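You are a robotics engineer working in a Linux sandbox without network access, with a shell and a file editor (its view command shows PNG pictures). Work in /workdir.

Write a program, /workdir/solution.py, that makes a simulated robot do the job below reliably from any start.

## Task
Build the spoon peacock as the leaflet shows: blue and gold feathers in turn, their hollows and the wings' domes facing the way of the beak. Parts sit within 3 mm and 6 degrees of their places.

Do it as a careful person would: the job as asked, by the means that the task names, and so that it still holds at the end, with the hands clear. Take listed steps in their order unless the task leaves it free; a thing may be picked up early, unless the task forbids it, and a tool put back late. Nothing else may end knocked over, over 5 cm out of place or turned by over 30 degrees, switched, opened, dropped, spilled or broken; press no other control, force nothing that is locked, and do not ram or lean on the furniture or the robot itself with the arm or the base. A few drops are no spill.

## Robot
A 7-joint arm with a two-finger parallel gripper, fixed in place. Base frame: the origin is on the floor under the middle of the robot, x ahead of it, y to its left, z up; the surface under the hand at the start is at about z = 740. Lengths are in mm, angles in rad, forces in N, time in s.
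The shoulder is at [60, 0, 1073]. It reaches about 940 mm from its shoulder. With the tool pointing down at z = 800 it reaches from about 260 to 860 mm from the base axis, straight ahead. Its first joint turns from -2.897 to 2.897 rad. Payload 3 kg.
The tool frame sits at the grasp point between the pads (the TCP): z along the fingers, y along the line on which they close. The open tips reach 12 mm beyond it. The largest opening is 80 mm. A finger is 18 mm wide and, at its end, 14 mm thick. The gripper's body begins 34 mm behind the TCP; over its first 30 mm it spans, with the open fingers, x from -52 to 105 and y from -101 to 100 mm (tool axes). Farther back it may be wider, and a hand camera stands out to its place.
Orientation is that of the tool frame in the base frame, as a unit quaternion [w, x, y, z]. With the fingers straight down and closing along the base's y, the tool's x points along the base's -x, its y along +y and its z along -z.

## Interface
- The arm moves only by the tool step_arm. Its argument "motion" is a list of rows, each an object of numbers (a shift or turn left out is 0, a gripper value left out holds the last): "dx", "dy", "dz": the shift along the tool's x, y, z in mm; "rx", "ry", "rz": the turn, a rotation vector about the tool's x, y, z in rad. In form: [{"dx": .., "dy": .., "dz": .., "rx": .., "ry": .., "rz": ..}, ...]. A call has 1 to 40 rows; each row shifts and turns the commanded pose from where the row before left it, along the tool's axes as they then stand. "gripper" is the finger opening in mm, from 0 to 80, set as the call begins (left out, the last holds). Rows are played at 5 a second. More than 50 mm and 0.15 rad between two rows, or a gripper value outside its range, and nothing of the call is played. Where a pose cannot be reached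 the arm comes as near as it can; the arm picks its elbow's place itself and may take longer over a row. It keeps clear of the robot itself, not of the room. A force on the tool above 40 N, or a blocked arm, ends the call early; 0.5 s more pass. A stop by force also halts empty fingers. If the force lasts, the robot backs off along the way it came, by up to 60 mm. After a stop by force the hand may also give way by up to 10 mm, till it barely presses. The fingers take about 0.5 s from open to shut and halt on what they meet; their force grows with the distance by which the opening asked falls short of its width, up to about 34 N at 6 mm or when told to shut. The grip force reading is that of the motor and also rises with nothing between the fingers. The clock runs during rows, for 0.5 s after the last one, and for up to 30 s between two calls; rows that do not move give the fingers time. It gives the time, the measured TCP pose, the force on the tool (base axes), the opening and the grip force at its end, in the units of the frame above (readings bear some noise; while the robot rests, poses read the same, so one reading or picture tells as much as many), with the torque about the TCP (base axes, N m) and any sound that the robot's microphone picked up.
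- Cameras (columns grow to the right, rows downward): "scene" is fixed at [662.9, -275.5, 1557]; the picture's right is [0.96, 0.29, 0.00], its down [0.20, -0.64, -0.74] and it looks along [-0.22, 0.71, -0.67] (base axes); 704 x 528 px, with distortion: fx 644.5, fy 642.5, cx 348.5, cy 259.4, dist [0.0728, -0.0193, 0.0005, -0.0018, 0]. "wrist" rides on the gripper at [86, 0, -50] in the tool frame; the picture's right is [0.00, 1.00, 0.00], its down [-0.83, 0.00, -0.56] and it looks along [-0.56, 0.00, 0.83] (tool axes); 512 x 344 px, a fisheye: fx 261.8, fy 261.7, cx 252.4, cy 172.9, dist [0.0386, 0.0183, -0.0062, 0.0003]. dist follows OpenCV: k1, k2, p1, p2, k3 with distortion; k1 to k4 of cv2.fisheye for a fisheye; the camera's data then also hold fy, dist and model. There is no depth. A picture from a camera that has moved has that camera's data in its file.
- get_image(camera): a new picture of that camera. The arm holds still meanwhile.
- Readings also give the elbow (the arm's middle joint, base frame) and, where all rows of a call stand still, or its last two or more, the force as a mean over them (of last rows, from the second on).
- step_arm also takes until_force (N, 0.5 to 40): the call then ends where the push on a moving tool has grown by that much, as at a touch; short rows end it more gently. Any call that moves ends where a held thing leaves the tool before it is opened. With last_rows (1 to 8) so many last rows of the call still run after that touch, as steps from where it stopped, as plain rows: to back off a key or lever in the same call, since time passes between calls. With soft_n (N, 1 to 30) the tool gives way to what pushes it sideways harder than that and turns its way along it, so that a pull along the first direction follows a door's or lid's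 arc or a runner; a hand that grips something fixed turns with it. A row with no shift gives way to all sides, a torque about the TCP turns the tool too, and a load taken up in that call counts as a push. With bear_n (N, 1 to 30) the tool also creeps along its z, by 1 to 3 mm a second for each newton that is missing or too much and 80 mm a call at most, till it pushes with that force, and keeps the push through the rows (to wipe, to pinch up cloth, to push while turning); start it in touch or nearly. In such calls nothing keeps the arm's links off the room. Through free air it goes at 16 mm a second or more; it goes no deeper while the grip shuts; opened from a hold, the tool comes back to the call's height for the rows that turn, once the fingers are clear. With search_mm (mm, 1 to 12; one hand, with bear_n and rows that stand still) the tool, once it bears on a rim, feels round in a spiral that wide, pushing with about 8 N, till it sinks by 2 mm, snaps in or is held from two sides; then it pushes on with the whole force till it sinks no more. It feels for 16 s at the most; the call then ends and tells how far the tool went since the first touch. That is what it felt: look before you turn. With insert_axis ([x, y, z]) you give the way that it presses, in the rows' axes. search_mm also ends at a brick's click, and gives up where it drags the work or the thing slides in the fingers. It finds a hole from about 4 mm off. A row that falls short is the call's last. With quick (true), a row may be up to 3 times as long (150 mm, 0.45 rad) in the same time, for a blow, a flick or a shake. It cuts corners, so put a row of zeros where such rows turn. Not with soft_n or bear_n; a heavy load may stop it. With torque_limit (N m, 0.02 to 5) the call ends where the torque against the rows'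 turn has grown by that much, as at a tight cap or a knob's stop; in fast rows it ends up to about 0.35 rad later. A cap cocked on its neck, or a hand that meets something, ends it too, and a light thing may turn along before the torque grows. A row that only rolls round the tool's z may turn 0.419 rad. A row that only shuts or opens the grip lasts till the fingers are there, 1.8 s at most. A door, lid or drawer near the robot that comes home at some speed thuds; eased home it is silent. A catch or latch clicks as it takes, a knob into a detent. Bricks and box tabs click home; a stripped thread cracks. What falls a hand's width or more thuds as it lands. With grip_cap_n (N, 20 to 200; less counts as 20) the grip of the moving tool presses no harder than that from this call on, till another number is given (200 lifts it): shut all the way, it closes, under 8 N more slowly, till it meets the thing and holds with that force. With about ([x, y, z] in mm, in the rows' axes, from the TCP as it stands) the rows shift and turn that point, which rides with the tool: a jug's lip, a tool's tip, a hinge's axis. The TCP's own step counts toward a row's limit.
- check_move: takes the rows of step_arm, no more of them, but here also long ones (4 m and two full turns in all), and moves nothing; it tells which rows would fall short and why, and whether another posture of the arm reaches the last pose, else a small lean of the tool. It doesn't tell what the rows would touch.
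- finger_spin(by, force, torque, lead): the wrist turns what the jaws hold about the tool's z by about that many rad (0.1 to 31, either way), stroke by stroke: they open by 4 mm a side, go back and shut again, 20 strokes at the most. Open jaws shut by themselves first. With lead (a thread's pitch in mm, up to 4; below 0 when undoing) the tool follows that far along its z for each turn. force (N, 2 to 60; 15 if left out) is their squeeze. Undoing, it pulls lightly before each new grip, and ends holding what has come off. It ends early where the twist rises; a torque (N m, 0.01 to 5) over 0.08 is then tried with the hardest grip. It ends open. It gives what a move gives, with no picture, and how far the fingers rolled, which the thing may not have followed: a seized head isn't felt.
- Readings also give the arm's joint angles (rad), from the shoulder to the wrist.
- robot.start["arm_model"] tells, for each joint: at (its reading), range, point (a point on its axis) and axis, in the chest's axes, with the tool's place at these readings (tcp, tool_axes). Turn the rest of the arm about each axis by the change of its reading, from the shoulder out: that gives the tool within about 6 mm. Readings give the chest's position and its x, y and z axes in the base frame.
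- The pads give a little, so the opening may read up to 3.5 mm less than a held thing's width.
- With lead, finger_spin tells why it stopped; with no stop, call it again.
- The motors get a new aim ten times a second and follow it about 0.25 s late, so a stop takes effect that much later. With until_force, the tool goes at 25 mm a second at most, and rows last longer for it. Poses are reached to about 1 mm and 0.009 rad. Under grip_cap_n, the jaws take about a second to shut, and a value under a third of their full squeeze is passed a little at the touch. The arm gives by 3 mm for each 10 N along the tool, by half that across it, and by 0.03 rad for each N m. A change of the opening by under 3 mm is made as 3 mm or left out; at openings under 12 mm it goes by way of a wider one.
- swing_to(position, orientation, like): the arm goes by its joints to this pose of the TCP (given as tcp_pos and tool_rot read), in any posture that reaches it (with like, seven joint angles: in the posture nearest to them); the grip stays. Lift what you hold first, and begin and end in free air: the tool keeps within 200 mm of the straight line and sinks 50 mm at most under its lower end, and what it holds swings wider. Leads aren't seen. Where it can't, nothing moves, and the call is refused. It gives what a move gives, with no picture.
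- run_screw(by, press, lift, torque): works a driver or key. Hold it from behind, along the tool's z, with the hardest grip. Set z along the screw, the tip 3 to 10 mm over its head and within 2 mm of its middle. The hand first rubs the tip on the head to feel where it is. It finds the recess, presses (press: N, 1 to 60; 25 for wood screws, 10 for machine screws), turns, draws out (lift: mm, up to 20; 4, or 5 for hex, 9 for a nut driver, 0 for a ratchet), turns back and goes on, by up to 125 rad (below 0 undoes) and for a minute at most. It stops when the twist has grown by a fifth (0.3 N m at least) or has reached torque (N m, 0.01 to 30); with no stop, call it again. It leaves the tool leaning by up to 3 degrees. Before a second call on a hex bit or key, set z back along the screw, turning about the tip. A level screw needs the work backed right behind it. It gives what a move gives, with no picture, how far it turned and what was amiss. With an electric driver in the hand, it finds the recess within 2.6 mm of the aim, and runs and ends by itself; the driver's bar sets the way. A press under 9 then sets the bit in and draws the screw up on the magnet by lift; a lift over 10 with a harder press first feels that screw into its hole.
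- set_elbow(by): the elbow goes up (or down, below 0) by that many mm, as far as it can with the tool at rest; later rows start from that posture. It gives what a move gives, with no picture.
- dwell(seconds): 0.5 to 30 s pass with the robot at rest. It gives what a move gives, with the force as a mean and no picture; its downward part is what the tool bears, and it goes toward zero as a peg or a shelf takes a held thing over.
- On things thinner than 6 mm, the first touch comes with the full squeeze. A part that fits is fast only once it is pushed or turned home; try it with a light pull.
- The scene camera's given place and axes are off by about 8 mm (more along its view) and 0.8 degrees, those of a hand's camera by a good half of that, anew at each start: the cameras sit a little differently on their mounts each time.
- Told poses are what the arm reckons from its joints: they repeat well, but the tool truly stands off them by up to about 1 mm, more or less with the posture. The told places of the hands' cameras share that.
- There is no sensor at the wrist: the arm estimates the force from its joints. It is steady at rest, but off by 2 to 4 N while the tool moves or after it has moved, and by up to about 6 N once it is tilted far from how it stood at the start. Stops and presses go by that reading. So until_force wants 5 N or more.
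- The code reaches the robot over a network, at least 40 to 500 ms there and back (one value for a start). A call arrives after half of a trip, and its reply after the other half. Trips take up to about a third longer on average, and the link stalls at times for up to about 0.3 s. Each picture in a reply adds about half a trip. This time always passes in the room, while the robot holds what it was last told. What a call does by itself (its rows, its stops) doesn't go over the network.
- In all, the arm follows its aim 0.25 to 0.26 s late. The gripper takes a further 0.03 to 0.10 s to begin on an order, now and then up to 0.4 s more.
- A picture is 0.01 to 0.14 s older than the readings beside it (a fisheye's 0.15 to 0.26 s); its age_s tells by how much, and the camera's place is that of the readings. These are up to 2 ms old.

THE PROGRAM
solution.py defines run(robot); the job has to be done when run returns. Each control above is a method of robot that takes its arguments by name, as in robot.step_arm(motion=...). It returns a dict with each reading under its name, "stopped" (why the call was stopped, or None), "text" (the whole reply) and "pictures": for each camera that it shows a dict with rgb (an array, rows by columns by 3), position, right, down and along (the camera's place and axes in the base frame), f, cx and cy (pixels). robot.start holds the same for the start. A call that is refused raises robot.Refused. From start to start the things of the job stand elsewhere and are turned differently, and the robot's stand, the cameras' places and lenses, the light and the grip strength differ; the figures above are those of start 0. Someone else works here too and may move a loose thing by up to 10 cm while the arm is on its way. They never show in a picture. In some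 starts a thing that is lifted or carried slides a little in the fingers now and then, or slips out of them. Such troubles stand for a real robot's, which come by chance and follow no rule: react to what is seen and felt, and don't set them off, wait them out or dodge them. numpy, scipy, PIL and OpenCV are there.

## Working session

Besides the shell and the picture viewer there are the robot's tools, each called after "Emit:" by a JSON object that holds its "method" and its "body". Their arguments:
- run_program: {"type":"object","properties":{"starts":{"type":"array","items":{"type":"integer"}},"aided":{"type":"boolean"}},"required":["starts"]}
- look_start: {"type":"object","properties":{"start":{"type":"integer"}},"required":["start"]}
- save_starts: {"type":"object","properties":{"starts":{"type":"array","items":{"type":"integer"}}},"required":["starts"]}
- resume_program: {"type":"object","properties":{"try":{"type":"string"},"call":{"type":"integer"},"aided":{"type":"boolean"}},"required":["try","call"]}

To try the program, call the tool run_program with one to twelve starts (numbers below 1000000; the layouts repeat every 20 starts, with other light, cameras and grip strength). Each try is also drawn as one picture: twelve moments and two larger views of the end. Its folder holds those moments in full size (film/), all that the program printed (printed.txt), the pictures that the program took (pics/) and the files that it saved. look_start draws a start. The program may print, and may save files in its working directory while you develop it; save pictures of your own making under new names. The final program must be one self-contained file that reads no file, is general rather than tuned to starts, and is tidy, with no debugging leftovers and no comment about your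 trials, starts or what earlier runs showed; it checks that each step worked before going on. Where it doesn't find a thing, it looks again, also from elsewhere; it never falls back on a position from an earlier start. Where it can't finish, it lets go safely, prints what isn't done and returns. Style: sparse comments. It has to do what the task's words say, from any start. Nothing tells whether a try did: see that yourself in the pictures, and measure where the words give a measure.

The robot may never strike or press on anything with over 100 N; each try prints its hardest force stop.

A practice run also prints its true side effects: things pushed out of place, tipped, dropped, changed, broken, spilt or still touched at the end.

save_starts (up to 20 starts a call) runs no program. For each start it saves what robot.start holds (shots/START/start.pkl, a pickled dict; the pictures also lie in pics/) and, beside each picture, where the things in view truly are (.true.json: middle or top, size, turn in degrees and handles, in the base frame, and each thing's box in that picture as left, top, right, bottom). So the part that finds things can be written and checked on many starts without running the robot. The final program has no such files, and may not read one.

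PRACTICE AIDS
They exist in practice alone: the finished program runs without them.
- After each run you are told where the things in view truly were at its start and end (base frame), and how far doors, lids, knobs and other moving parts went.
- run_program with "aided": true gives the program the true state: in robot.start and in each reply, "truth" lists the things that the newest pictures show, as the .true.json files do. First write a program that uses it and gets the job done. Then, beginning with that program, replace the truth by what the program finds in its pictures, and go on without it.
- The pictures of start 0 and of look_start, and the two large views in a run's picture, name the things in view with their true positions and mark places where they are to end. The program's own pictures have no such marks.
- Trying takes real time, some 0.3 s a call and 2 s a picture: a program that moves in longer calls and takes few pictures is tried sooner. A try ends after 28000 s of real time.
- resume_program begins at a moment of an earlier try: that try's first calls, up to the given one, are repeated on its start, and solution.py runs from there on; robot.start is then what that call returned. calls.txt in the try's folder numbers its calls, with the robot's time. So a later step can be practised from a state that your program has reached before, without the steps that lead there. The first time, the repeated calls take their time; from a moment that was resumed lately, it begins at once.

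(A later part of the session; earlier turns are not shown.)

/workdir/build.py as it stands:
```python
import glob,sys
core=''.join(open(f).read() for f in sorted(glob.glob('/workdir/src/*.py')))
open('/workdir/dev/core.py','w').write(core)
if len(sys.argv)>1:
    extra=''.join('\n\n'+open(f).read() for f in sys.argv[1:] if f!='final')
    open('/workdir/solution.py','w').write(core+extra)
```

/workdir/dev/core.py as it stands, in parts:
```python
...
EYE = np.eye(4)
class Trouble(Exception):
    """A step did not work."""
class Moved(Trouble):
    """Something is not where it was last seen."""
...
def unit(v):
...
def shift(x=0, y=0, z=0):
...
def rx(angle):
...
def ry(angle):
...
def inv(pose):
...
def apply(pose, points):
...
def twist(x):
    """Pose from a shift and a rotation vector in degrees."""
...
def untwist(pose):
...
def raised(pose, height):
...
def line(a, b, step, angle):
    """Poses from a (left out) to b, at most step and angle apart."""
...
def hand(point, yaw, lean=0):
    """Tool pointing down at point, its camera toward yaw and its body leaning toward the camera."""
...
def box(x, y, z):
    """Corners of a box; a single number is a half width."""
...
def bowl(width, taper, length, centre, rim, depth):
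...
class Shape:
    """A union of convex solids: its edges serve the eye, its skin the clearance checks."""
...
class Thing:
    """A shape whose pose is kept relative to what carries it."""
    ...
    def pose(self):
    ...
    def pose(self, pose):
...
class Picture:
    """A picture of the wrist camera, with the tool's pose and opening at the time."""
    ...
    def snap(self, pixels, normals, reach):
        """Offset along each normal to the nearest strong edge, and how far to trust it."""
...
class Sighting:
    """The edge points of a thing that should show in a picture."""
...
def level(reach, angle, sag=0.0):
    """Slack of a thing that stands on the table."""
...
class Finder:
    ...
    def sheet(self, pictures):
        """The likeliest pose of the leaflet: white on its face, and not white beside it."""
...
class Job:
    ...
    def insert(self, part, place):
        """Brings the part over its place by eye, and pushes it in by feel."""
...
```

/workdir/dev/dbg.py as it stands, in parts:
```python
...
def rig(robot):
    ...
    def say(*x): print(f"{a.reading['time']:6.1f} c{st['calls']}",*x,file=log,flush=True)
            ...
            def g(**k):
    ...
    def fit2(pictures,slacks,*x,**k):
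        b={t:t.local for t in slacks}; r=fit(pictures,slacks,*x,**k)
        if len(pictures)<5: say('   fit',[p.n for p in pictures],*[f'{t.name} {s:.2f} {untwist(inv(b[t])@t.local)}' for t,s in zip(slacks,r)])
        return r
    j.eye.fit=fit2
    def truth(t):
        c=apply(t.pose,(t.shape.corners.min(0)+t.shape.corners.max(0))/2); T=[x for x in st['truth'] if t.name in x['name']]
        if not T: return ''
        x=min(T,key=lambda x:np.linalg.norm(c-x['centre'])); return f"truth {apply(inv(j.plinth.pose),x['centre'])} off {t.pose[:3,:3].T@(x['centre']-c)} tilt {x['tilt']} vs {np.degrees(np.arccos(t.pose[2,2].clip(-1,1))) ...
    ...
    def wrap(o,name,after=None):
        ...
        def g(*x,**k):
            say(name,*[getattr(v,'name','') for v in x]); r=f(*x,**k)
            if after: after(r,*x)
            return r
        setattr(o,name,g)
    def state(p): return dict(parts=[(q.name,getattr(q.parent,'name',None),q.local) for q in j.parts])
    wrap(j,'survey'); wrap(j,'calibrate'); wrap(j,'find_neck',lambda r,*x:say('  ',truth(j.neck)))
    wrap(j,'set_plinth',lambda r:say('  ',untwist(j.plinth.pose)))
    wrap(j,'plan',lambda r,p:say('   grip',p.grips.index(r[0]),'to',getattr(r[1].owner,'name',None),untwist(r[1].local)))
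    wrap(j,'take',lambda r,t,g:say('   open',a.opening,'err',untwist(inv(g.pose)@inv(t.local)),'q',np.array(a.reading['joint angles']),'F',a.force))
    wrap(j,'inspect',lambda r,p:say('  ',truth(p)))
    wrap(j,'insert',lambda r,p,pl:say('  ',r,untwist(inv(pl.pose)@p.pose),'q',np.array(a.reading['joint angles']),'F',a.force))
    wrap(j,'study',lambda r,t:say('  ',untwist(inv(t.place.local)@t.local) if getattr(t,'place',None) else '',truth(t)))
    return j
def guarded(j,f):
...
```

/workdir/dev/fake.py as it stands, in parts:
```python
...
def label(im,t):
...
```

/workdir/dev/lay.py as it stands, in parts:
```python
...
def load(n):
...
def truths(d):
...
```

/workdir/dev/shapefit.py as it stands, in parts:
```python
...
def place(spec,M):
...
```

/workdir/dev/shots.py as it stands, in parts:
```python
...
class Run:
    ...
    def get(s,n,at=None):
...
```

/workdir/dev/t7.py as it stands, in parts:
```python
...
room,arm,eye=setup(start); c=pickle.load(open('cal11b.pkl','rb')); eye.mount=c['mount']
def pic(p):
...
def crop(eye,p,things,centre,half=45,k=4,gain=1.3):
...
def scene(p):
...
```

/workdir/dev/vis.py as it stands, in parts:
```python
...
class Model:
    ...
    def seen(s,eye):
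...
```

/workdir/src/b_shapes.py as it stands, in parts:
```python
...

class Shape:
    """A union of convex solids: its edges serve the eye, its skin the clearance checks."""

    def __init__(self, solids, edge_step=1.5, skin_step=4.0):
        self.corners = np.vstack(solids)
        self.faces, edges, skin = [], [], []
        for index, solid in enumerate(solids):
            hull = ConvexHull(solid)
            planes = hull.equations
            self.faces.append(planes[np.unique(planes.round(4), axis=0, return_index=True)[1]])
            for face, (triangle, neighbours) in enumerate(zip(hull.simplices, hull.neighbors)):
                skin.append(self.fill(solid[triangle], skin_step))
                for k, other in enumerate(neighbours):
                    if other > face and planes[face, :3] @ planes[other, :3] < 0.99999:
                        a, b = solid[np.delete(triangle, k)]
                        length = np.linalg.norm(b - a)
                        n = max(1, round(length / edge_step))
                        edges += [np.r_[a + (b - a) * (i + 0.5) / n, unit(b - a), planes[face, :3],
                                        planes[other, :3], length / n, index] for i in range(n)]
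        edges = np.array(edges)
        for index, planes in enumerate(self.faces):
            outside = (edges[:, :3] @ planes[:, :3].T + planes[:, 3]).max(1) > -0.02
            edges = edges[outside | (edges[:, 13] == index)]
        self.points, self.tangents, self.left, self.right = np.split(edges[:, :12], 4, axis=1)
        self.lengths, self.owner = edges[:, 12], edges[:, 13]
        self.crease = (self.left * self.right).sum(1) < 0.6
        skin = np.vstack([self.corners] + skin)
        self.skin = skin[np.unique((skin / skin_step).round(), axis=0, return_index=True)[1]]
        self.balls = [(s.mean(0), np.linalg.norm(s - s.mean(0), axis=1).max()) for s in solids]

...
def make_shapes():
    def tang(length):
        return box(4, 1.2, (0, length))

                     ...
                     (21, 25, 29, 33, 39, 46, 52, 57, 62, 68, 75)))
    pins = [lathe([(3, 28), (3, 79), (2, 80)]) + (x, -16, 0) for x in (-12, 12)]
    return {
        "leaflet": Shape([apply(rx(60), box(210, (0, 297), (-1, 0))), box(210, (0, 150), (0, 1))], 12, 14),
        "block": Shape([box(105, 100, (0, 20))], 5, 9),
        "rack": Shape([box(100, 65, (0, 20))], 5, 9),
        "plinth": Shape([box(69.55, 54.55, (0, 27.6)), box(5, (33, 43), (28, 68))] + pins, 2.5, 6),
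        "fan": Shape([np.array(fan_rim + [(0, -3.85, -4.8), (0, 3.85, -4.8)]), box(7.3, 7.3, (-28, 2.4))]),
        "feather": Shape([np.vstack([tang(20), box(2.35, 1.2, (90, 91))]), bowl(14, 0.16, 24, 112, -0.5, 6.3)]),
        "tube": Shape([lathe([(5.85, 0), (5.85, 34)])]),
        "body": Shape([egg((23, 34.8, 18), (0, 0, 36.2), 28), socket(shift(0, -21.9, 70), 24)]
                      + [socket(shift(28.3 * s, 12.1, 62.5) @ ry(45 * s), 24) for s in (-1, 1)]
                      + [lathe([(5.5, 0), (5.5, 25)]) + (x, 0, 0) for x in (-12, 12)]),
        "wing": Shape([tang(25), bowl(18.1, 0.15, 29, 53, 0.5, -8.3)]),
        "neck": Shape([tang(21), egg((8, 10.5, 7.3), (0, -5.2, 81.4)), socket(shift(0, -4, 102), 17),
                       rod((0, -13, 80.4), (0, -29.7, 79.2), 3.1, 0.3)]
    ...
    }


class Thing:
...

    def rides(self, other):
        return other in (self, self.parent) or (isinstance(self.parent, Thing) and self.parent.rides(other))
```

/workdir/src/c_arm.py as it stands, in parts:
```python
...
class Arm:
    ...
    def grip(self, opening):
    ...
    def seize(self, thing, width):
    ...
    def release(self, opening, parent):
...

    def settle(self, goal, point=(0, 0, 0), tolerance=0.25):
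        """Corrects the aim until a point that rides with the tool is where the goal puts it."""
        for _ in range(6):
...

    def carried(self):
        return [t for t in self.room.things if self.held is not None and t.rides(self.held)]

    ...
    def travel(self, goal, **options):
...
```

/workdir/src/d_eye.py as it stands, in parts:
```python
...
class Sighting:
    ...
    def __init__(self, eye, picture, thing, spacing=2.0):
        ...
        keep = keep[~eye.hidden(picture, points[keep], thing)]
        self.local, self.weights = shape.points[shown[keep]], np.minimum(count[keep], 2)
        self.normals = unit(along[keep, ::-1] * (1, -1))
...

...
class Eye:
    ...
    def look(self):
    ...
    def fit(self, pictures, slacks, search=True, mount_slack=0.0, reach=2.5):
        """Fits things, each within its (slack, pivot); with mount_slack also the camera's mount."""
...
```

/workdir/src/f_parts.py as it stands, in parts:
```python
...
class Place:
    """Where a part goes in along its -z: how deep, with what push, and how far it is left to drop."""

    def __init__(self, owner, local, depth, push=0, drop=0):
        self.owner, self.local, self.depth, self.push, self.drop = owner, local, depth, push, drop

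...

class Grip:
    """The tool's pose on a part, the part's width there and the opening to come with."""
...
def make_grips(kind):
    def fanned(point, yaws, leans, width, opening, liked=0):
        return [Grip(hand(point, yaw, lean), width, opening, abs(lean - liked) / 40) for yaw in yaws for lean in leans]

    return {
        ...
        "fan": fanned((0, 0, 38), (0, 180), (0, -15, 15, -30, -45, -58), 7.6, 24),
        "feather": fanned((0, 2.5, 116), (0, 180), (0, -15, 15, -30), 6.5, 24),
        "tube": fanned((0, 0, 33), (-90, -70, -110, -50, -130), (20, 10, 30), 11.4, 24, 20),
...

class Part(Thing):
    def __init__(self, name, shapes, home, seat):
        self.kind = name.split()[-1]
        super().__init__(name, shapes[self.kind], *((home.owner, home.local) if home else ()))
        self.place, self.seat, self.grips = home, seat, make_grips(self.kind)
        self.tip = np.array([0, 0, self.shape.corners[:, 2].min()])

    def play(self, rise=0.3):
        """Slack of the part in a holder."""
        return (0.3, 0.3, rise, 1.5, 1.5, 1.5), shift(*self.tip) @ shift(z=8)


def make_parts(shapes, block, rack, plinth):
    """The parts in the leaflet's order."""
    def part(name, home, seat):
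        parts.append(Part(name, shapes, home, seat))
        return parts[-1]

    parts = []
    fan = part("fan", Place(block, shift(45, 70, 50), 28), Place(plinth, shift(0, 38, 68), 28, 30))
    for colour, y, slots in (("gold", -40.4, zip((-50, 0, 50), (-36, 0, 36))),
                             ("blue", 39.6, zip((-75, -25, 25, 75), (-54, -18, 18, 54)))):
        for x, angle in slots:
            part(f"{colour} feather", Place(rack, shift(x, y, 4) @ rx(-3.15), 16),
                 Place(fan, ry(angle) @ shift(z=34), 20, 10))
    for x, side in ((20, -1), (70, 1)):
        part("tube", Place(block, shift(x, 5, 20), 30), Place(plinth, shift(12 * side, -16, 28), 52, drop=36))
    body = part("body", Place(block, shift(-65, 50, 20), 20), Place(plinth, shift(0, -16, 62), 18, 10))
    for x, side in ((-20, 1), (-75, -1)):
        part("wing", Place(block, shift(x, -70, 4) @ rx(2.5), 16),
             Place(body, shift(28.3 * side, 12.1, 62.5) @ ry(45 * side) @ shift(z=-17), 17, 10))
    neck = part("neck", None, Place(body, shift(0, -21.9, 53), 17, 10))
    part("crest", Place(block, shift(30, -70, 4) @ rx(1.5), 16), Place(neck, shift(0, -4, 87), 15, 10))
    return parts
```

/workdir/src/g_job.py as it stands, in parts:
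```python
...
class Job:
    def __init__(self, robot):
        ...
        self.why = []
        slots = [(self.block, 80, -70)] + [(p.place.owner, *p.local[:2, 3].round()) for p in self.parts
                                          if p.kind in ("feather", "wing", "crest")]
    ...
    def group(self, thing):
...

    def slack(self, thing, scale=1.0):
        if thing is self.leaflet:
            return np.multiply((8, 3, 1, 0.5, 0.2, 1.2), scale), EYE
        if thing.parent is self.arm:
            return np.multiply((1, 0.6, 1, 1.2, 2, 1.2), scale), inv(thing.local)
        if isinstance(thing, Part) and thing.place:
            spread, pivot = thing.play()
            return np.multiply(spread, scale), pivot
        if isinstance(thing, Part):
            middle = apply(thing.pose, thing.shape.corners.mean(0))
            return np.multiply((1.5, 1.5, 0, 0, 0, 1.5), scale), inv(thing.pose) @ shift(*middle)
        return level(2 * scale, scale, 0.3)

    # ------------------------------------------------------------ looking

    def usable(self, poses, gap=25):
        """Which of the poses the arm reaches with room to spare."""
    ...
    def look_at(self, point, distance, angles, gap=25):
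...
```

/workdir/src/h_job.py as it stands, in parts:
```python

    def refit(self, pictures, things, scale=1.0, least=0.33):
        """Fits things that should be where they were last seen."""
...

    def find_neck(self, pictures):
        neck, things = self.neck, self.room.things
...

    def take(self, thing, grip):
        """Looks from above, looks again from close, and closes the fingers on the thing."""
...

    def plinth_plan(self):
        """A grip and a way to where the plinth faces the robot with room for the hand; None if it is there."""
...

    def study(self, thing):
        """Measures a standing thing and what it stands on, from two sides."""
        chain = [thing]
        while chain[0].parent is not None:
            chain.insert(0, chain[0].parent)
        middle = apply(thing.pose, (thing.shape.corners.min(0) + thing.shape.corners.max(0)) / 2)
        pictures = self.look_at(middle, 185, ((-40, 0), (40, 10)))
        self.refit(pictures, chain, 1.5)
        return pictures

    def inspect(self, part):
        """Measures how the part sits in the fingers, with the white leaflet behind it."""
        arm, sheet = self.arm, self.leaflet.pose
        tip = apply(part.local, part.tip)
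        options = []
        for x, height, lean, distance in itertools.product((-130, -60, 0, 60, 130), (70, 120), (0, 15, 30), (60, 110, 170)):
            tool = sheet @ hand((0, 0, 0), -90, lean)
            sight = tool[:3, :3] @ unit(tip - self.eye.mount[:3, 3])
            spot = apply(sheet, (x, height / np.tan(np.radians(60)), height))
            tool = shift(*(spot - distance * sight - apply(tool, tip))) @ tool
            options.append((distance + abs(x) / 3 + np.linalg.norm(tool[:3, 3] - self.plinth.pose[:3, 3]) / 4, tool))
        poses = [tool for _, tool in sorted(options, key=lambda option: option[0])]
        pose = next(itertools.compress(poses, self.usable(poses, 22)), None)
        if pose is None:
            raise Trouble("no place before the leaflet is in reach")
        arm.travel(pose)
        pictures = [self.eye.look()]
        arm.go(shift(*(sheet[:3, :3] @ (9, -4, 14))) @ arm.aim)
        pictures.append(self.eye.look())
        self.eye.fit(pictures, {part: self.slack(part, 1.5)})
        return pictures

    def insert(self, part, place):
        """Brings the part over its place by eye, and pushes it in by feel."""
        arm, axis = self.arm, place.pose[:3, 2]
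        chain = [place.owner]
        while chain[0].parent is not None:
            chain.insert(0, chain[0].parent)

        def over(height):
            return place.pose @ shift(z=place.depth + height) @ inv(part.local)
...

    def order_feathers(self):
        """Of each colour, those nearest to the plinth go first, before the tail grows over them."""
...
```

```bash
cd /workdir/dev; cat > t16.py <<'E'
from t7 import *
ims=[]
for run in (9,10,11,12,13):
    try: D=pickle.load(open(f'/workdir/runs/0{run:02d}_start11/shots.pkl','rb'))
    except Exception as e: print(run,e); continue
    print(run,[(k,p['tag']) for k,p in enumerate(D)])
D=pickle.load(open(f'/workdir/runs/010_start11/shots.pkl','rb'))
for k in (33,34,35,41,42):
    p=D[k]; P=pic(p); get=scene(p); t=get('wing',arm.pose[:3,3]-(0,0,60))
    ims.append(label(crop(eye,P,[],apply(t.pose,(0,0,12)),30,7,1.5),p['tag']))
sheet(ims,3,'/workdir/v/a.png')
E
python t16.py | cut -c1-1500; python - <<'E'
import sys; sys.path.insert(0,'/workdir/dev')
from lay import *
for k,v in truths(load(31)).items(): print(k,v[0])
E
```

```text
9 [Errno 2] No such file or directory: '/workdir/runs/009_start11/shots.pkl'
10 [(0, 'pre plinth'), (1, 'held plinth'), (2, 'up plinth'), (3, 'plinth'), (4, 'pre fan'), (5, 'held fan'), (6, 'up fan'), (7, 'over fan'), (8, 'in fan'), (9, 'let fan'), (10, 'left fan'), (11, 'pre tube'), (12, 'held tube'), (13, 'up tube'), (14, 'over tube'), (15, 'in tube'), (16, 'let tube'), (17, 'left tube'), (18, 'pre tube'), (19, 'held tube'), (20, 'up tube'), (21, 'over tube'), (22, 'in tube'), (23, 'let tube'), (24, 'left tube'), (25, 'pre body'), (26, 'held body'), (27, 'up body'), (28, 'over body'), (29, 'in body'), (30, 'let body'), (31, 'left body'), (32, 'pre wing'), (33, 'held wing'), (34, 'up wing'),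 (35, 'over wing'), (36, 'in wing'), (37, 'let wing'), (38, 'left wing'), (39, 'pre wing'), (40, 'held wing'), (41, 'up wing'), (42, 'over wing'), (43, 'in wing'), (44, 'let wing'), (45, 'left wing'), (46, 'pre neck'), (47, 'held neck'), (48, 'up neck')]
11 [(0, 'x'), (1, 'x'), (2, 'leaflet'), (3, 'front')]
12 [(0, 'x'), (1, 'x'), (2, 'front')]
13 [(0, 'fan'), (1, 'fan front'), (2, 'fan side'), (3, 'pre feather'), (4, 'held feather'), (5, 'up feather'), (6, 'f3'), (7, 'near feather'), (8, 'over feather'), (9, 'in feather')]
peacock plinth {'name': 'peacock plinth', 'centre': [484.0, 347.0, 780.0], 'size': [140.0, 110.0, 80.0], 'yaw': -139.0, 'tilt': 0, 'foot_top_z': [740.0, 820.0]}
tail fan {'name': 'tail fan', 'centre': [635.0, 140.0, 803.0], 'size': [97.0, 15.0, 82.0], 'yaw': -45.0, 'tilt': 0, 'foot_top_z': [762.0, 844.0]}
blue feather {'name': 'blue feather', 'centre': [337.0, 624.0, 812.0], 'size': [28.0, 7.0, 136.0], 'yaw': -67.0, 'tilt': 3, 'foot_top_z': [744.0, 880.0]}
gold feather {'name': 'gold feather', 'centre': [273.0, 570.0, 812.0], 'size': [28.0, 7.0, 136.0], 'yaw': -67.0, 'tilt': 3, 'foot_top_z': [744.0, 880.0]}
leg tube {'name': 'leg tube', 'centre': [571.0, 112.0, 777.0], 'size': [12.0, 12.0, 34.0], 'yaw': -45.0, 'tilt': 0, 'foot_top_z': [760.0, 794.0]}
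peacock body {'name': 'peacock body', 'centre': [543.0, 204.0, 795.0], 'size': [66.0, 70.0, 70.0], 'yaw': -45.0, 'tilt': 0, 'foot_top_z': [760.0, 830.0]}
wing {'name': 'wing', 'centre': [447.0, 123.0, 785.0], 'size': [36.0, 9.0, 82.0], 'yaw': -45.0, 'tilt': 3, 'foot_top_z': [744.0, 826.0]}
peacock neck {'name': 'peacock neck', 'centre': [682.0, 23.0, 747.0], 'size': [16.0, 36.0, 102.0], 'yaw': 177.0, 'tilt': 88, 'foot_top_z': [736.0, 759.0]}
crest {'name': 'crest', 'centre': [524.0, 51.0, 769.0], 'size': [27.0, 5.0, 50.0], 'yaw': -45.0, 'tilt': 1, 'foot_top_z': [744.0, 794.0]}
```

View /workdir/v/a.png

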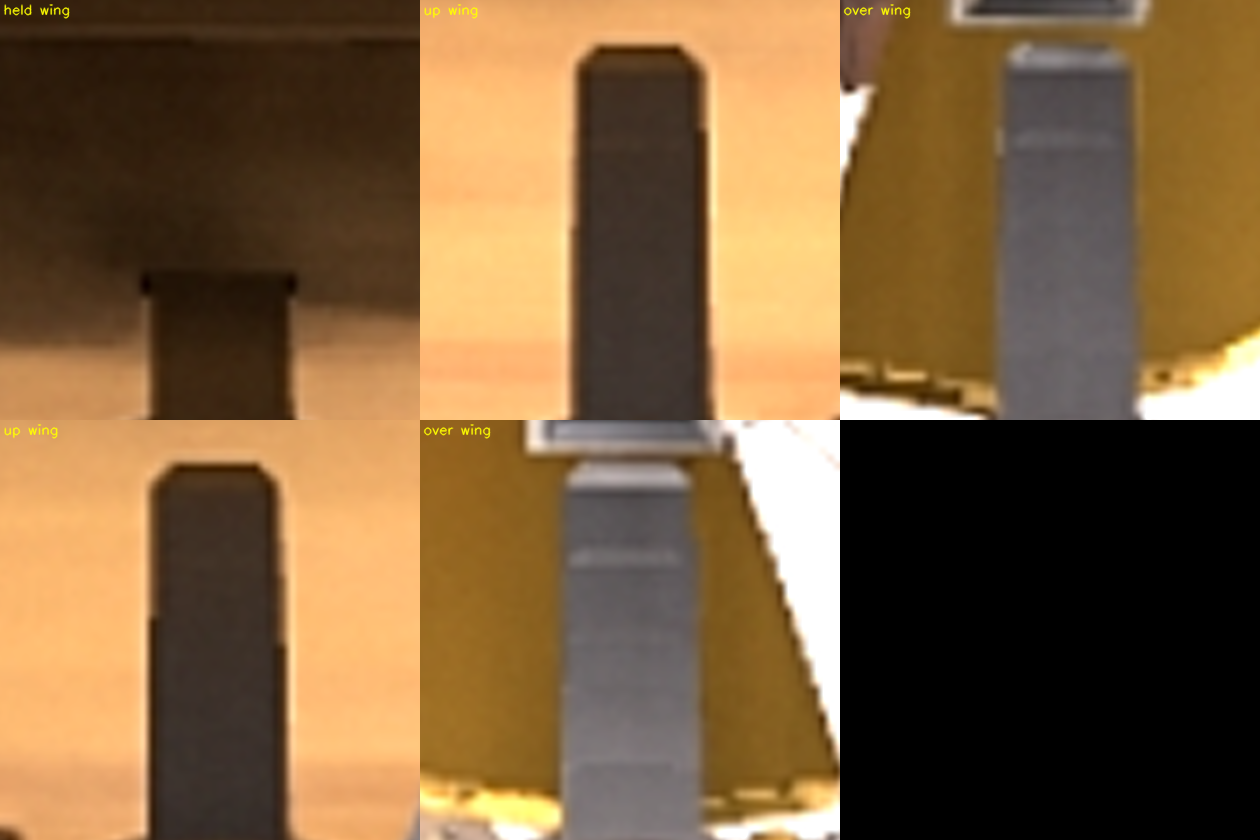

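```bash
cd /workdir/dev; cat > t17.py <<'E'
from shots import *
from scipy.optimize import minimize
r=Run('019'); ims=[]
def comp(k):
    d=dict(r.shots[k]['data']); d['rgb']=np.maximum(d['rgb'],r.shots[k+1]['data']['rgb']); return Picture(d,r.shots[k]['tool'],r.shots[k]['opening'])
r.eye.finger=Shape([box(1,1,1)+(0,0,-200)])
data=[]
for k in (31,43,51):
    r.scene(k); P=comp(k); L=r.held.local.copy()
    G=shift(0,2.65,116)@rx(1.73)@hand((0,0,0),0); N=inv(G); N[0,3]=L[0,3]; N[2,3]=L[2,3]
    data.append((P,N,r.arm.reading))
def shape(x): return Shape([apply(shift(0,x[0],x[1])@rx(x[2]),bowl(14,x[5],x[3],0,0,x[4]))],1.0,30)
def cost(x,show=False):
    sh=shape(x); c=0
    for P,N,rd in data:
        r.arm.reading=rd; t=Thing('f',sh,r.arm,N); r.room.things[:]=[t]; s=Sighting(r.eye,P,t,1.)
        o,tr=P.snap(s.pixels,s.normals,2.5); c+=(np.log(1+(o/.7)**2)*s.weights).sum()/s.weights.sum()
        if show: ims.append(crop(r.eye,P,[t],apply(t.pose,(0,0,112)),65,4,1.)[:,130:-130]); print(np.median(abs(o)))
    return c
x0=np.array([-.5,112,1.7,24,6.3,.16]); print(cost(x0,1))
res=minimize(cost,x0,method='Nelder-Mead',options=dict(initial_simplex=np.vstack([x0,x0+np.diag([.3,.5,.5,.5,.3,.03])]),maxfev=250)); print(res.x,cost(res.x,1))
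sheet(ims,6,'/workdir/v/a.png')
E
python t17.py
```

```text
1.1100283229176173
1.1517289550707392
0.9071918272043312
3.54269782586948
0.34411686358534344
0.38055127142717604
0.29634868415215077
[ -0.81 112.95  -0.    24.78   5.48   0.27] 1.6499856180211743
```

View /workdir/v/a.png

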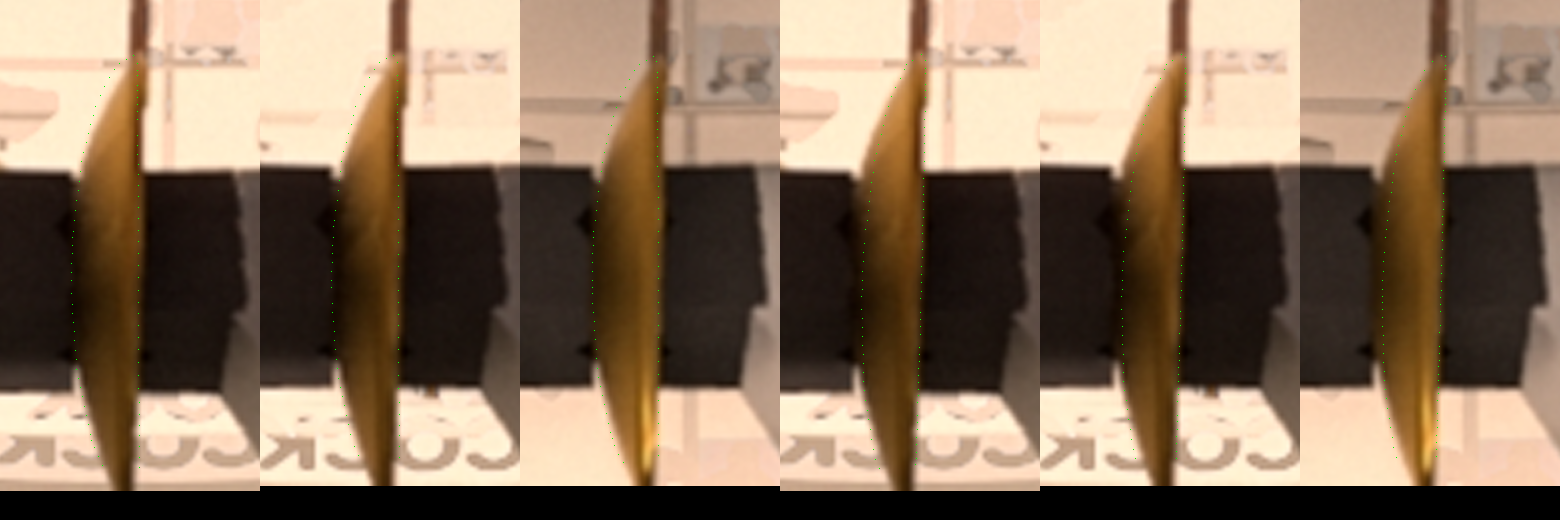

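```bash
cd /workdir/dev; python - <<'E'
s=open('t17.py').read()
s=s.replace("def shape(x): return Shape([apply(shift(0,x[0],x[1])@rx(x[2]),bowl(14,x[5],x[3],0,0,x[4]))],1.0,30)",
'''def bowl(width,taper,length,centre,rim,depth,p):
    t = np.arange(28) * 2 * np.pi / 28
    outline = np.c_[width * np.sin(t) * (1 - taper * np.cos(t)), 0 * t, length * np.cos(t)]
    return np.vstack([outline+(0,rim,centre)]+[outline * s + (0, rim + .8+(depth-.8) * (1-s**p), centre) for s in (1,.9,.75,.55,.3,.05)])
def shape(x): return Shape([bowl(14,x[5],x[3],x[1],x[0],x[4],x[2])],1.0,30)''').replace("x0=np.array([-.5,112,1.7,24,6.3,.16])","x0=np.array([-.9,112,2.3,24,7,.16])")
open('t17.py','w').write(s)
E
python t17.py
```

```text
0.399328862698139
0.4204211937824036
0.2940449792063816
1.5782173322652917
0.2892074783740009
0.2726006469759865
0.17055803321688034
[ -0.83 111.9    2.38  23.74   6.92   0.19] 1.1324967726530528
```

View /workdir/v/a.png

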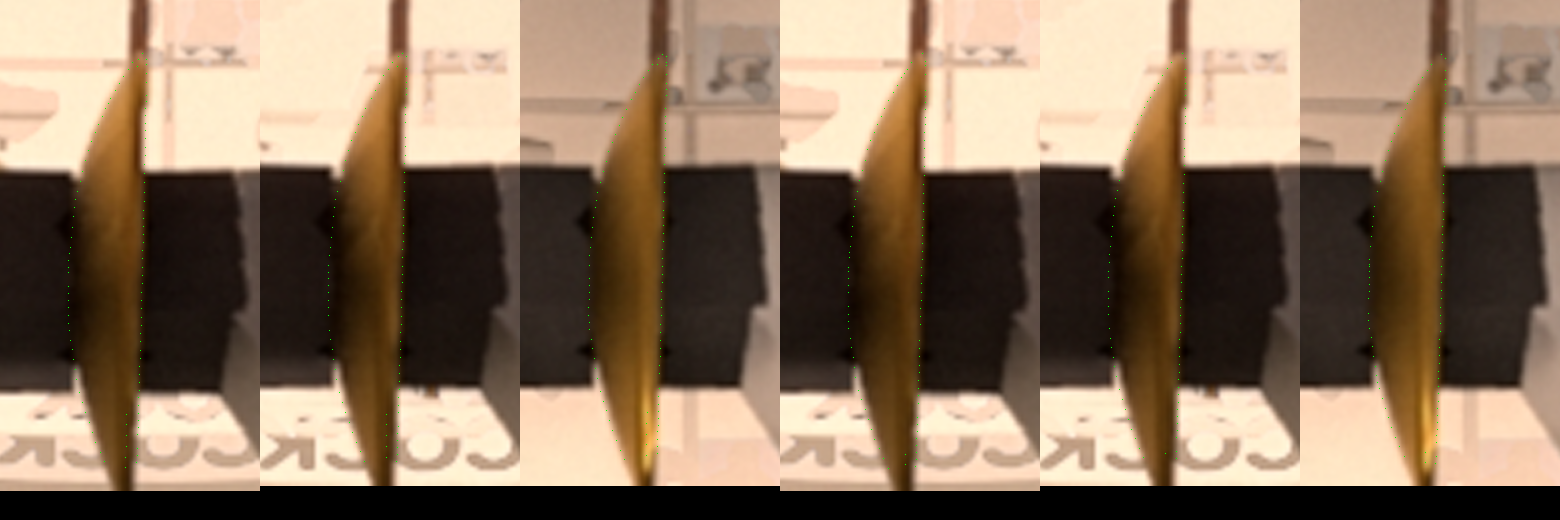

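```bash
cd /workdir; python - <<'E'
import re
def sub(path,a,b,n=1):
    s=open(path).read(); assert s.count(a)>=1,(path,a); s=s.replace(a,b) if n==0 else s.replace(a,b,n); open(path,'w').write(s)
def between(path,a,b,new):
    s=open(path).read(); i=s.index(a); j=s.index(b,i) if b else len(s); open(path,'w').write(s[:i]+new+s[j:])
B='src/b_shapes.py'
between(B,'def bowl(','class Shape','''def bowl(width, length, centre, depth):
    """A spoon's bowl, with its dome at y = depth."""
    t = np.arange(28) * 2 * np.pi / 28
    outline = np.c_[width * np.sin(t) * (1 - 0.17 * np.cos(t)), 0 * t, length * np.cos(t)]
    rings = [(1, -0.85 * np.sign(depth))] + [(s, depth * (1 - s ** 2.4)) for s in (1, 0.9, 0.75, 0.55, 0.3, 0.05)]
    return np.vstack([outline * s + (0, y, centre) for s, y in rings])


''')
sub(B,"        return box(4, 1.2, (0, length))","        return np.vstack([box(2.6, 0.5, (0, 0.1)), box(4, 1, (2, length))])")
sub(B,"box(2.35, 1.2, (90, 91))]), bowl(14, 0.16, 24, 112, -0.5, 6.3)]","box(2.35, 1, (90, 91))]), bowl(14, 23.8, 112, 6.1)]")
sub(B,"bowl(18.1, 0.15, 29, 53, 0.5, -8.3)","bowl(18.1, 29, 53, -8.1)")
sub(B,"        self.crease = (self.left * self.right).sum(1) < 0.6\n","""        self.crease = (self.left * self.right).sum(1) < 0.6
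        self.lengths = self.lengths * np.where(np.abs(self.points / (4.1, 1.1, 2.1)).max(1) < 1, 4, 1)  # a tang's tip counts more
""")
sub('src/d_eye.py',"np.minimum(count[keep], 2)","np.minimum(count[keep], 3)")
sub(B,'''    def rides(self, other):''','''    def stack(self):
        """This thing and those that bear it, from the lowest up."""
        return (self.parent.stack() if isinstance(self.parent, Thing) else []) + [self]

    def rides(self, other):''')
sub(B,"        return other in (self, self.parent) or (isinstance(self.parent, Thing) and self.parent.rides(other))","        return any(other in (thing, thing.parent) for thing in self.stack())")
C='src/c_arm.py'
between(C,'    def settle(','    def carried','''    def creep(self, goals, point=(0, 0, 0), tolerance=0.35):
        """Goes from goal to goal; what a point on the tool falls short by is added to the next aim."""
        lag = np.zeros(3)
        for k, goal in enumerate(goals + goals[-1:] * 3, 1):
            if not self.go(shift(*lag) @ goal, step=5, until_force=10):
                return False
            error = apply(goal, point) - apply(self.pose, point)
            if k >= len(goals) and np.linalg.norm(error) < tolerance:
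                break
            lag = np.clip(lag + error, -2.5, 2.5)
        return True

''')
F='src/f_parts.py'
sub(F,'how deep, with what push, and how far it is left to drop."""','how deep, how far past home to aim, how far it is left to drop."""')
sub(F,"depth, push=0, drop=0","depth, push=1, drop=0")
sub(F,'''    def fanned(point, yaws, leans, width, opening, liked=0):
        return [Grip(hand(point, yaw, lean), width, opening, abs(lean - liked) / 40) for yaw in yaws for lean in leans]
''','''    def fanned(point, yaws, leans, width, opening, liked=0, tilt=0):
        return [Grip(shift(*point) @ rx(tilt) @ hand((0, 0, 0), yaw, lean), width, opening, abs(lean - liked) / 40)
                for yaw in yaws for lean in leans]
''')
sub(F,'fanned((0, 2.5, 116), (0, 180), (0, -15, 15, -30), 6.5, 24)','fanned((0, 2.65, 116), (0, 180), (0, -15, 15, -30), 6.7, 26, tilt=1.7)')
between(F,'class Part(Thing)',None,'''class Part(Thing):
    """A part of the peacock. While it stands in a place, rest is how it was last known to sit there."""

    def __init__(self, name, shapes, home, seat, lean):
        self.kind = name.split()[-1]
        super().__init__(name, shapes[self.kind])
        self.seat, self.grips = seat, make_grips(self.kind)
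        self.tip = np.array([0, 0, self.shape.corners[:, 2].min()])
        self.pivot = shift(*self.tip) @ shift(z=8)
        self.play = {"fan": 0.25, "tube": 0.4, "body": 0.7}.get(self.kind, 1.7)
        self.place = self.rest = None
        if home:
            self.stand(home, rx(lean))

    def stand(self, place, lean=EYE):
        self.place, self.parent = place, place.owner
        self.local = self.rest = place.local @ self.pivot @ lean @ inv(self.pivot)

    def offset(self, place):
        """Where the part is, as a twist from its home in that place."""
        return untwist(inv(place.pose @ self.pivot) @ self.pose @ self.pivot)


def make_parts(shapes, block, rack, plinth):
    """The parts in the leaflet's order."""
    def part(name, home, seat, lean=0.0):
        parts.append(Part(name, shapes, home, seat, lean))
        return parts[-1]

    parts = []
    fan = part("fan", Place(block, shift(45, 70, 50), 28), Place(plinth, shift(0, 38, 68), 28, 12))
    for colour, y, slots in (("gold", -40, zip((-50, 0, 50), (-36, 0, 36))),
                             ("blue", 40, zip((-75, -25, 25, 75), (-54, -18, 18, 54)))):
        for x, angle in slots:
            part(f"{colour} feather", Place(rack, shift(x, y, 4), 16), Place(fan, ry(angle) @ shift(z=34), 20), -3.15)
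    for x, side in ((20, -1), (70, 1)):
        part("tube", Place(block, shift(x, 5, 20), 30), Place(plinth, shift(12 * side, -16, 28), 52, 0, 36))
    body = part("body", Place(block, shift(-65, 50, 20), 20), Place(plinth, shift(0, -16, 62), 18, 3))
    for x, side in ((-20, 1), (-75, -1)):
        part("wing", Place(block, shift(x, -70, 4), 16),
             Place(body, shift(28.3 * side, 12.1, 62.5) @ ry(45 * side) @ shift(z=-17), 17), 2.5)
    neck = part("neck", None, Place(body, shift(0, -21.9, 53), 17, 3))
    part("crest", Place(block, shift(30, -70, 4), 16), Place(neck, shift(0, -4, 87), 15, 2), 1.5)
    return parts
''')
G='src/g_job.py'
sub(G,"*p.local[:2, 3].round())","*p.place.local[:2, 3])")
between(G,'    def slack(','    # ------------------------------------------------------------ looking','''    def slack(self, thing, scale=1.0):
        if thing is self.leaflet:
            return np.multiply((8, 3, 1, 0.5, 0.2, 1.2), scale), EYE
        if thing.parent is self.arm:
            return np.multiply((0.6, 0.5, 0.6, 1.2, 0.6, 0.7), scale), inv(thing.local)
        if isinstance(thing, Part) and thing.place:
            return np.multiply((0.25, 0.25, 0.3) + (thing.play,) * 3, scale), thing.pivot
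        if isinstance(thing, Part):
            middle = apply(thing.pose, thing.shape.corners.mean(0))
            return np.multiply((1.5, 1.5, 0, 0, 0, 1.5), scale), inv(thing.pose) @ shift(*middle)
        return level(2 * scale, scale, 0.3)

''')
H='src/h_job.py'
between(H,'    def refit(','    def find_neck','''    def refit(self, pictures, thing, scale=1.0, slacks=()):
        """Fits a thing, and what bears it, where it was last seen."""
        stack = thing.stack()
        for part in stack[1:]:
            part.local = part.rest
        scores = self.eye.fit(pictures, {**{t: self.slack(t, scale) for t in stack}, **dict(slacks)})
        if scores[0] < 0.4:
            raise Moved(f"the {stack[0].name} is not where it was")
        return scores[len(stack) - 1]

''')
between(H,'    def take(','    def plinth_plan','''    def righted(self, thing, grip):
        """The pose that the jaws give a part with play: it keeps only its turn about their line."""
        if not isinstance(thing, Part) or not thing.place:
            return thing.pose
        offset, closing = thing.offset(thing.place), grip.pose[:3, 1]
        offset[3:] = closing * (closing @ offset[3:])
        return thing.place.pose @ thing.pivot @ twist(offset) @ inv(thing.pivot)

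    def take(self, thing, grip):
        """Looks from above, looks again from close, and closes the fingers on the thing."""
        arm = self.arm

        def before(distance):
            return self.righted(thing, grip) @ grip.pose @ shift(z=-distance)

        top = max(apply(t.pose, t.shape.corners)[:, 2].max() for t in self.group(thing.stack()[0]))
        if abs(arm.opening - grip.opening) > 2.5:
            arm.grip(grip.opening)
        arm.travel(raised(before(30), max(15, top + 35 - before(30)[2, 3])))
        pictures = [self.eye.look()]
        self.refit(pictures, thing)
        clear = arm.go(before(30), step=15, until_force=10)
        pictures.append(self.eye.look())
        self.refit(pictures, thing)
        if not clear or not arm.creep([before(distance) for distance in (12, 5, 0)], tolerance=0.5):
            raise Moved(f"the hand met something over the {thing.name}")
        thing.pose = self.righted(thing, grip)
        arm.seize(thing, grip.width)
        thing.local = twist(untwist(thing.local @ grip.pose) * (1, 0, 1, 0, 1, 0)) @ inv(grip.pose)

''')
between(H,'    def study(','    def order_feathers','''    def study(self, thing):
        """Measures a standing thing and what it stands on, from two sides."""
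        middle = apply(thing.pose, (thing.shape.corners.min(0) + thing.shape.corners.max(0)) / 2)
        pictures = self.look_at(middle, 185, ((-40, 0), (40, 10)))
        spread, pivot = self.slack(thing, 1.3)
        if thing.parent:
            spread[2] = 2
        score = self.refit(pictures, thing, 1, {thing: (spread, pivot)})
        for part in thing.stack()[1:][-1:]:
            part.rest = part.local
        return score

    def inspect(self, part):
        """Measures how the part sits in the fingers, with the white leaflet behind it."""
        arm, sheet = self.arm, self.leaflet.pose
        tip = apply(part.local, part.tip)
        options = []
        for x, height, lean, distance in itertools.product((-130, -60, 0, 60, 130), (70, 120), (0, 15, 30), (60, 110, 170)):
            tool = sheet @ hand((0, 0, 0), -90, lean)
            sight = tool[:3, :3] @ unit(tip - self.eye.mount[:3, 3])
            spot = apply(sheet, (x, height / np.tan(np.radians(60)), height))
            tool = shift(*(spot - distance * sight - apply(tool, tip))) @ tool
            options.append((distance + abs(x) / 3 + np.linalg.norm(tool[:3, 3] - self.plinth.pose[:3, 3]) / 4, tool))
        poses = [tool for _, tool in sorted(options, key=lambda option: option[0])]
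        pose = next(itertools.compress(poses, self.usable(poses, 26)), None)
        if pose is None:
            raise Trouble("no place before the leaflet is in reach")
        arm.travel(pose)
        pictures = [self.eye.look()]
        for step in ((13, 4, 18), (-13, 12, 34)):
            arm.go(shift(*(sheet[:3, :3] @ step)) @ pose)
            pictures.append(self.eye.look())
        # The print moves from picture to picture and the part does not, so the brightest of them wipes the print out.
        blank = Picture({**pictures[0].lens, "rgb": np.max([p.rgb for p in pictures], axis=0)}, arm.pose, arm.opening)
        return self.eye.fit([blank], {part: self.slack(part)})[0]

    def insert(self, part, place):
        """Brings the part over its place by eye and pushes it in. Returns whether it went home."""
        arm = self.arm

        def over(height):
            return place.pose @ shift(z=height) @ inv(part.local)

        def push(goal):
            arm.go(shift(*place.pose[:3, 2] * (goal - height)) @ arm.aim, step=3, until_force=12 + 1.5 * place.push)
            self.refit([self.eye.look()], place.owner)
            return part.offset(place)[2]

        pictures = []
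        for move, gap in ((arm.travel, 28), (arm.go, 11)):
            move(over(place.depth + gap))
            pictures.append(self.eye.look())
            self.refit(pictures, place.owner)
        height = place.depth + 1.5
        if arm.creep([over(height + gap) for gap in (5, 2.5, 0)], apply(part.local, part.tip)):
            height = push(place.depth - 7)
        for _ in range(2):
            if place.drop + 1.8 < height < place.depth - 2:
                height = push(place.drop - place.push)
        arm.go(arm.pose)
        if height < place.drop + 2.5:
            return True
        arm.go(shift(*place.pose[:3, 2] * (place.depth + 12 - height)) @ arm.aim, step=6)
        return False

    def move(self, part, grip, place):
        arm = self.arm
        self.take(part, grip)
        home, part.place = part.place, None
        arm.go(shift(*(home.pose[:3, 2] * (home.depth + 8) if home else (0, 0, 25))) @ arm.aim, step=4)
        if home:
            self.refit([self.eye.look()], home.owner)
        if not place.depth:
            goal = place.pose @ inv(part.local)
            arm.travel(raised(goal, 25))
            arm.go(raised(goal, 0.5), step=5, until_force=8)
            arm.release(grip.opening, place.owner)
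        else:
            for _ in range(3):
                self.inspect(part)
                if self.insert(part, place):
                    break
            else:
                raise Trouble(f"the {part.name} does not go in")
            arm.release(grip.opening, place.owner)
            part.stand(place)
        part.rest = part.local
        arm.go(arm.aim @ shift(z=-45), step=15)
        if self.study(part) < 0.3:
            raise Trouble(f"the {part.name} is not where it was put")

''')
E
cat > dev/run1.py <<'E'
def run(robot):
    j=rig(robot)
    guarded(j,j.build)
E
python - <<'E'
s=open('/workdir/dev/dbg.py').read()
s=s.replace("say('   fit',[p.n for p in pictures]","say('   fit',[getattr(p,'n','c') for p in pictures]")
s=s.replace("""    wrap(j,'inspect',lambda r,p:say('  ',truth(p)))""","""    wrap(j,'inspect',lambda r,p:say('  ',truth(p),'open',a.opening,'vs grip',untwist(p.local@st['grip'].pose)))
    creep=a.creep
    def creep2(goals,point=(0,0,0),**k):
        go=a.go; tr=[]
        def go2(g,**kk):
            r=go(g,**kk); G=goals[min(len(tr),len(goals)-1)]; tr.append(G[:3,:3].T@(apply(G,point)-apply(a.pose,point))); return r
        a.go=go2
        try: r=creep(goals,point,**k)
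        finally: del a.go
        say('   creep',*tr); return r
    a.creep=creep2
    take=j.take
    def take2(t,g): st['grip']=g; return take(t,g)
    j.take=take2""")
s=s.replace("wrap(j,'take',lambda r,t,g:say('   open',a.opening,'err',untwist(inv(g.pose)@inv(t.local))","wrap(j,'take',lambda r,t,g:say('   open',a.opening,'err',untwist(t.local@g.pose)")
s=s.replace("say('  ',untwist(inv(t.place.local)@t.local) if getattr(t,'place',None) else ''","say('  ',t.offset(t.place) if getattr(t,'place',None) else ''")
s=s.replace("""    def truth(t):""","""    refit=j.refit
    def refit2(P,t,*x,**k):
        r=refit(P,t,*x,**k)
        if a.held is not None and len(P)==1 and isinstance(a.held,Part) and t is a.held.seat.owner: say('     at',a.held.offset(a.held.seat),'F',a.held.seat.pose[:3,:3].T@a.force)
        return r
    j.refit=refit2
    def truth(t):""")
s=s.replace("    wrap(j,'take',","    TAKE(j,'take',")
# keep order: take wrapped first, then grip recorder
s=s.replace("    TAKE(j,'take',","    wrap(j,'take',")
open('/workdir/dev/dbg.py','w').write(s)
E
python build.py dev/dbg.py dev/run1.py; cd dev; cat > t18.py <<'E'
from shots import *
r=Run('019'); ims=[]
G=make_grips('feather')[0].pose
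def comp(k):
    d=dict(r.shots[k]['data']); d['rgb']=np.maximum(d['rgb'],r.shots[k+1]['data']['rgb']); return Picture(d,r.shots[k]['tool'],r.shots[k]['opening'])
for k in (31,43,51):
    r.scene(k); P=comp(k); t=r.held; L=twist(untwist(t.local@G)*(1,0,1,0,1,0))@inv(G); print(k,untwist(L@G))
    for sl in ((.6,.5,.6,1.2,.6,.7),(3,.5,3,1.2,4,.7)):
      for d in ((0,0,0,0,0,0),(2,0,3,0,2,0),(-2,0,-3,0,3,0)):
        t.local=twist(d)@L; sc=r.eye.fit([P],{t:(sl,inv(t.local))}); print('  ',sc,untwist(t.local@inv(L)),'tip',apply(t.local,(0,0,0))-apply(L,(0,0,0)))
E
python t18.py
```

```text
31 [ 0.25  0.    0.25  0.    0.2  -0.  ]
   [np.float64(0.7610438894111626)] [ 0.09 -0.02  0.35 -0.06 -0.25  0.06] tip [-0.42  0.1   0.35]
   [np.float64(0.5748788089017182)] [ 1.89  0.03  2.53 -0.14  2.03 -0.  ] tip [5.99 0.32 2.42]
   [np.float64(0.6882928050167504)] [-2.28 -0.04 -3.21  0.    2.59  0.21] tip [ 2.94 -0.03 -3.36]
   [np.float64(0.7771879667692846)] [-0.38 -0.02  0.89 -0.07 -0.2   0.03] tip [-0.79  0.12  0.88]
   [np.float64(0.771824428237122)] [-0.52 -0.01  1.06 -0.07 -0.17  0.02] tip [-0.87  0.13  1.06]
   [np.float64(0.782329368222929)] [-0.32 -0.01  0.76 -0.06 -0.18  0.01] tip [-0.69  0.11  0.75]
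43 [ 0.17  0.    0.01  0.    0.01 -0.  ]
   [np.float64(0.7625040645622204)] [-0.06  0.03  0.35  0.03 -0.16  0.23] tip [-0.42 -0.02  0.35]
   [np.float64(0.586723289300174)] [ 2.06  0.05  2.91 -0.08  2.02 -0.04] tip [6.14 0.21 2.82]
   [np.float64(0.707129149711761)] [-2.67 -0.06 -3.63  0.06  2.4   0.47] tip [ 2.14 -0.16 -3.73]
   [np.float64(0.765282626968081)] [-1.31 -0.01  1.23 -0.02  0.2   0.05] tip [-0.91  0.03  1.23]
   [np.float64(0.7640493098618601)] [-1.31 -0.02  1.26 -0.02  0.2   0.03] tip [-0.91  0.03  1.25]
   [np.float64(0.7599919156138948)] [-1.06 -0.02  0.96 -0.02  0.17  0.05] tip [-0.73  0.02  0.95]
51 [-0.12 -0.    0.48  0.   -0.24  0.  ]
   [np.float64(0.7585369499050422)] [-0.21  0.06  0.09  0.02 -0.03 -0.07] tip [-0.27  0.02  0.09]
   [np.float64(0.6377391288635185)] [ 1.86  0.04  2.61 -0.12  2.01 -0.37] tip [5.98 0.28 2.55]
   [np.float64(0.6550308708241911)] [-1.89 -0.1  -2.81 -0.05  3.07 -0.3 ] tip [ 4.38 -0.   -2.96]
   [np.float64(0.7732048227893885)] [-1.4  -0.01  0.77 -0.04  0.38 -0.29] tip [-0.59  0.06  0.77]
   [np.float64(0.7649860984852744)] [-1.32  0.01  0.73 -0.02  0.37 -0.25] tip [-0.54  0.05  0.73]
   [np.float64(0.7690607776648996)] [-1.48 -0.01  0.79 -0.04  0.44 -0.32] tip [-0.56  0.06  0.79]
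```

```bash
cd /workdir; cat > dev/ed.py <<'E'
def sub(path,a,b,n=1):
    s=open(path).read(); assert s.count(a)>=1,(path,a); s=s.replace(a,b) if n==0 else s.replace(a,b,n); open(path,'w').write(s)
def between(path,a,b,new):
    s=open(path).read(); i=s.index(a); j=s.index(b,i) if b else len(s); open(path,'w').write(s[:i]+new+s[j:])
A,B,C,D,E,F,G,H=['/workdir/src/'+n+'.py' for n in 'a_geometry b_shapes c_arm d_eye e_survey f_parts g_job h_job'.split()]
E
PYTHONPATH=dev python - <<'E'
from ed import *
sub(H,"        return self.eye.fit([blank], {part: self.slack(part)})[0]\n","""        spread, pivot = self.slack(part)
        start, results = part.local, []
        for sliding, handicap in ((1, 0), (5, 0.035)):
            part.local = start
            score = self.eye.fit([blank], {part: (spread * (sliding, 1, sliding, 1, sliding, 1), pivot)})[0]
            results.append((score - handicap, part.local))
        score, part.local = max(results, key=lambda result: result[0])
        return score
""")
E
python build.py dev/dbg.py dev/run1.py
```

```text
(no output)
```

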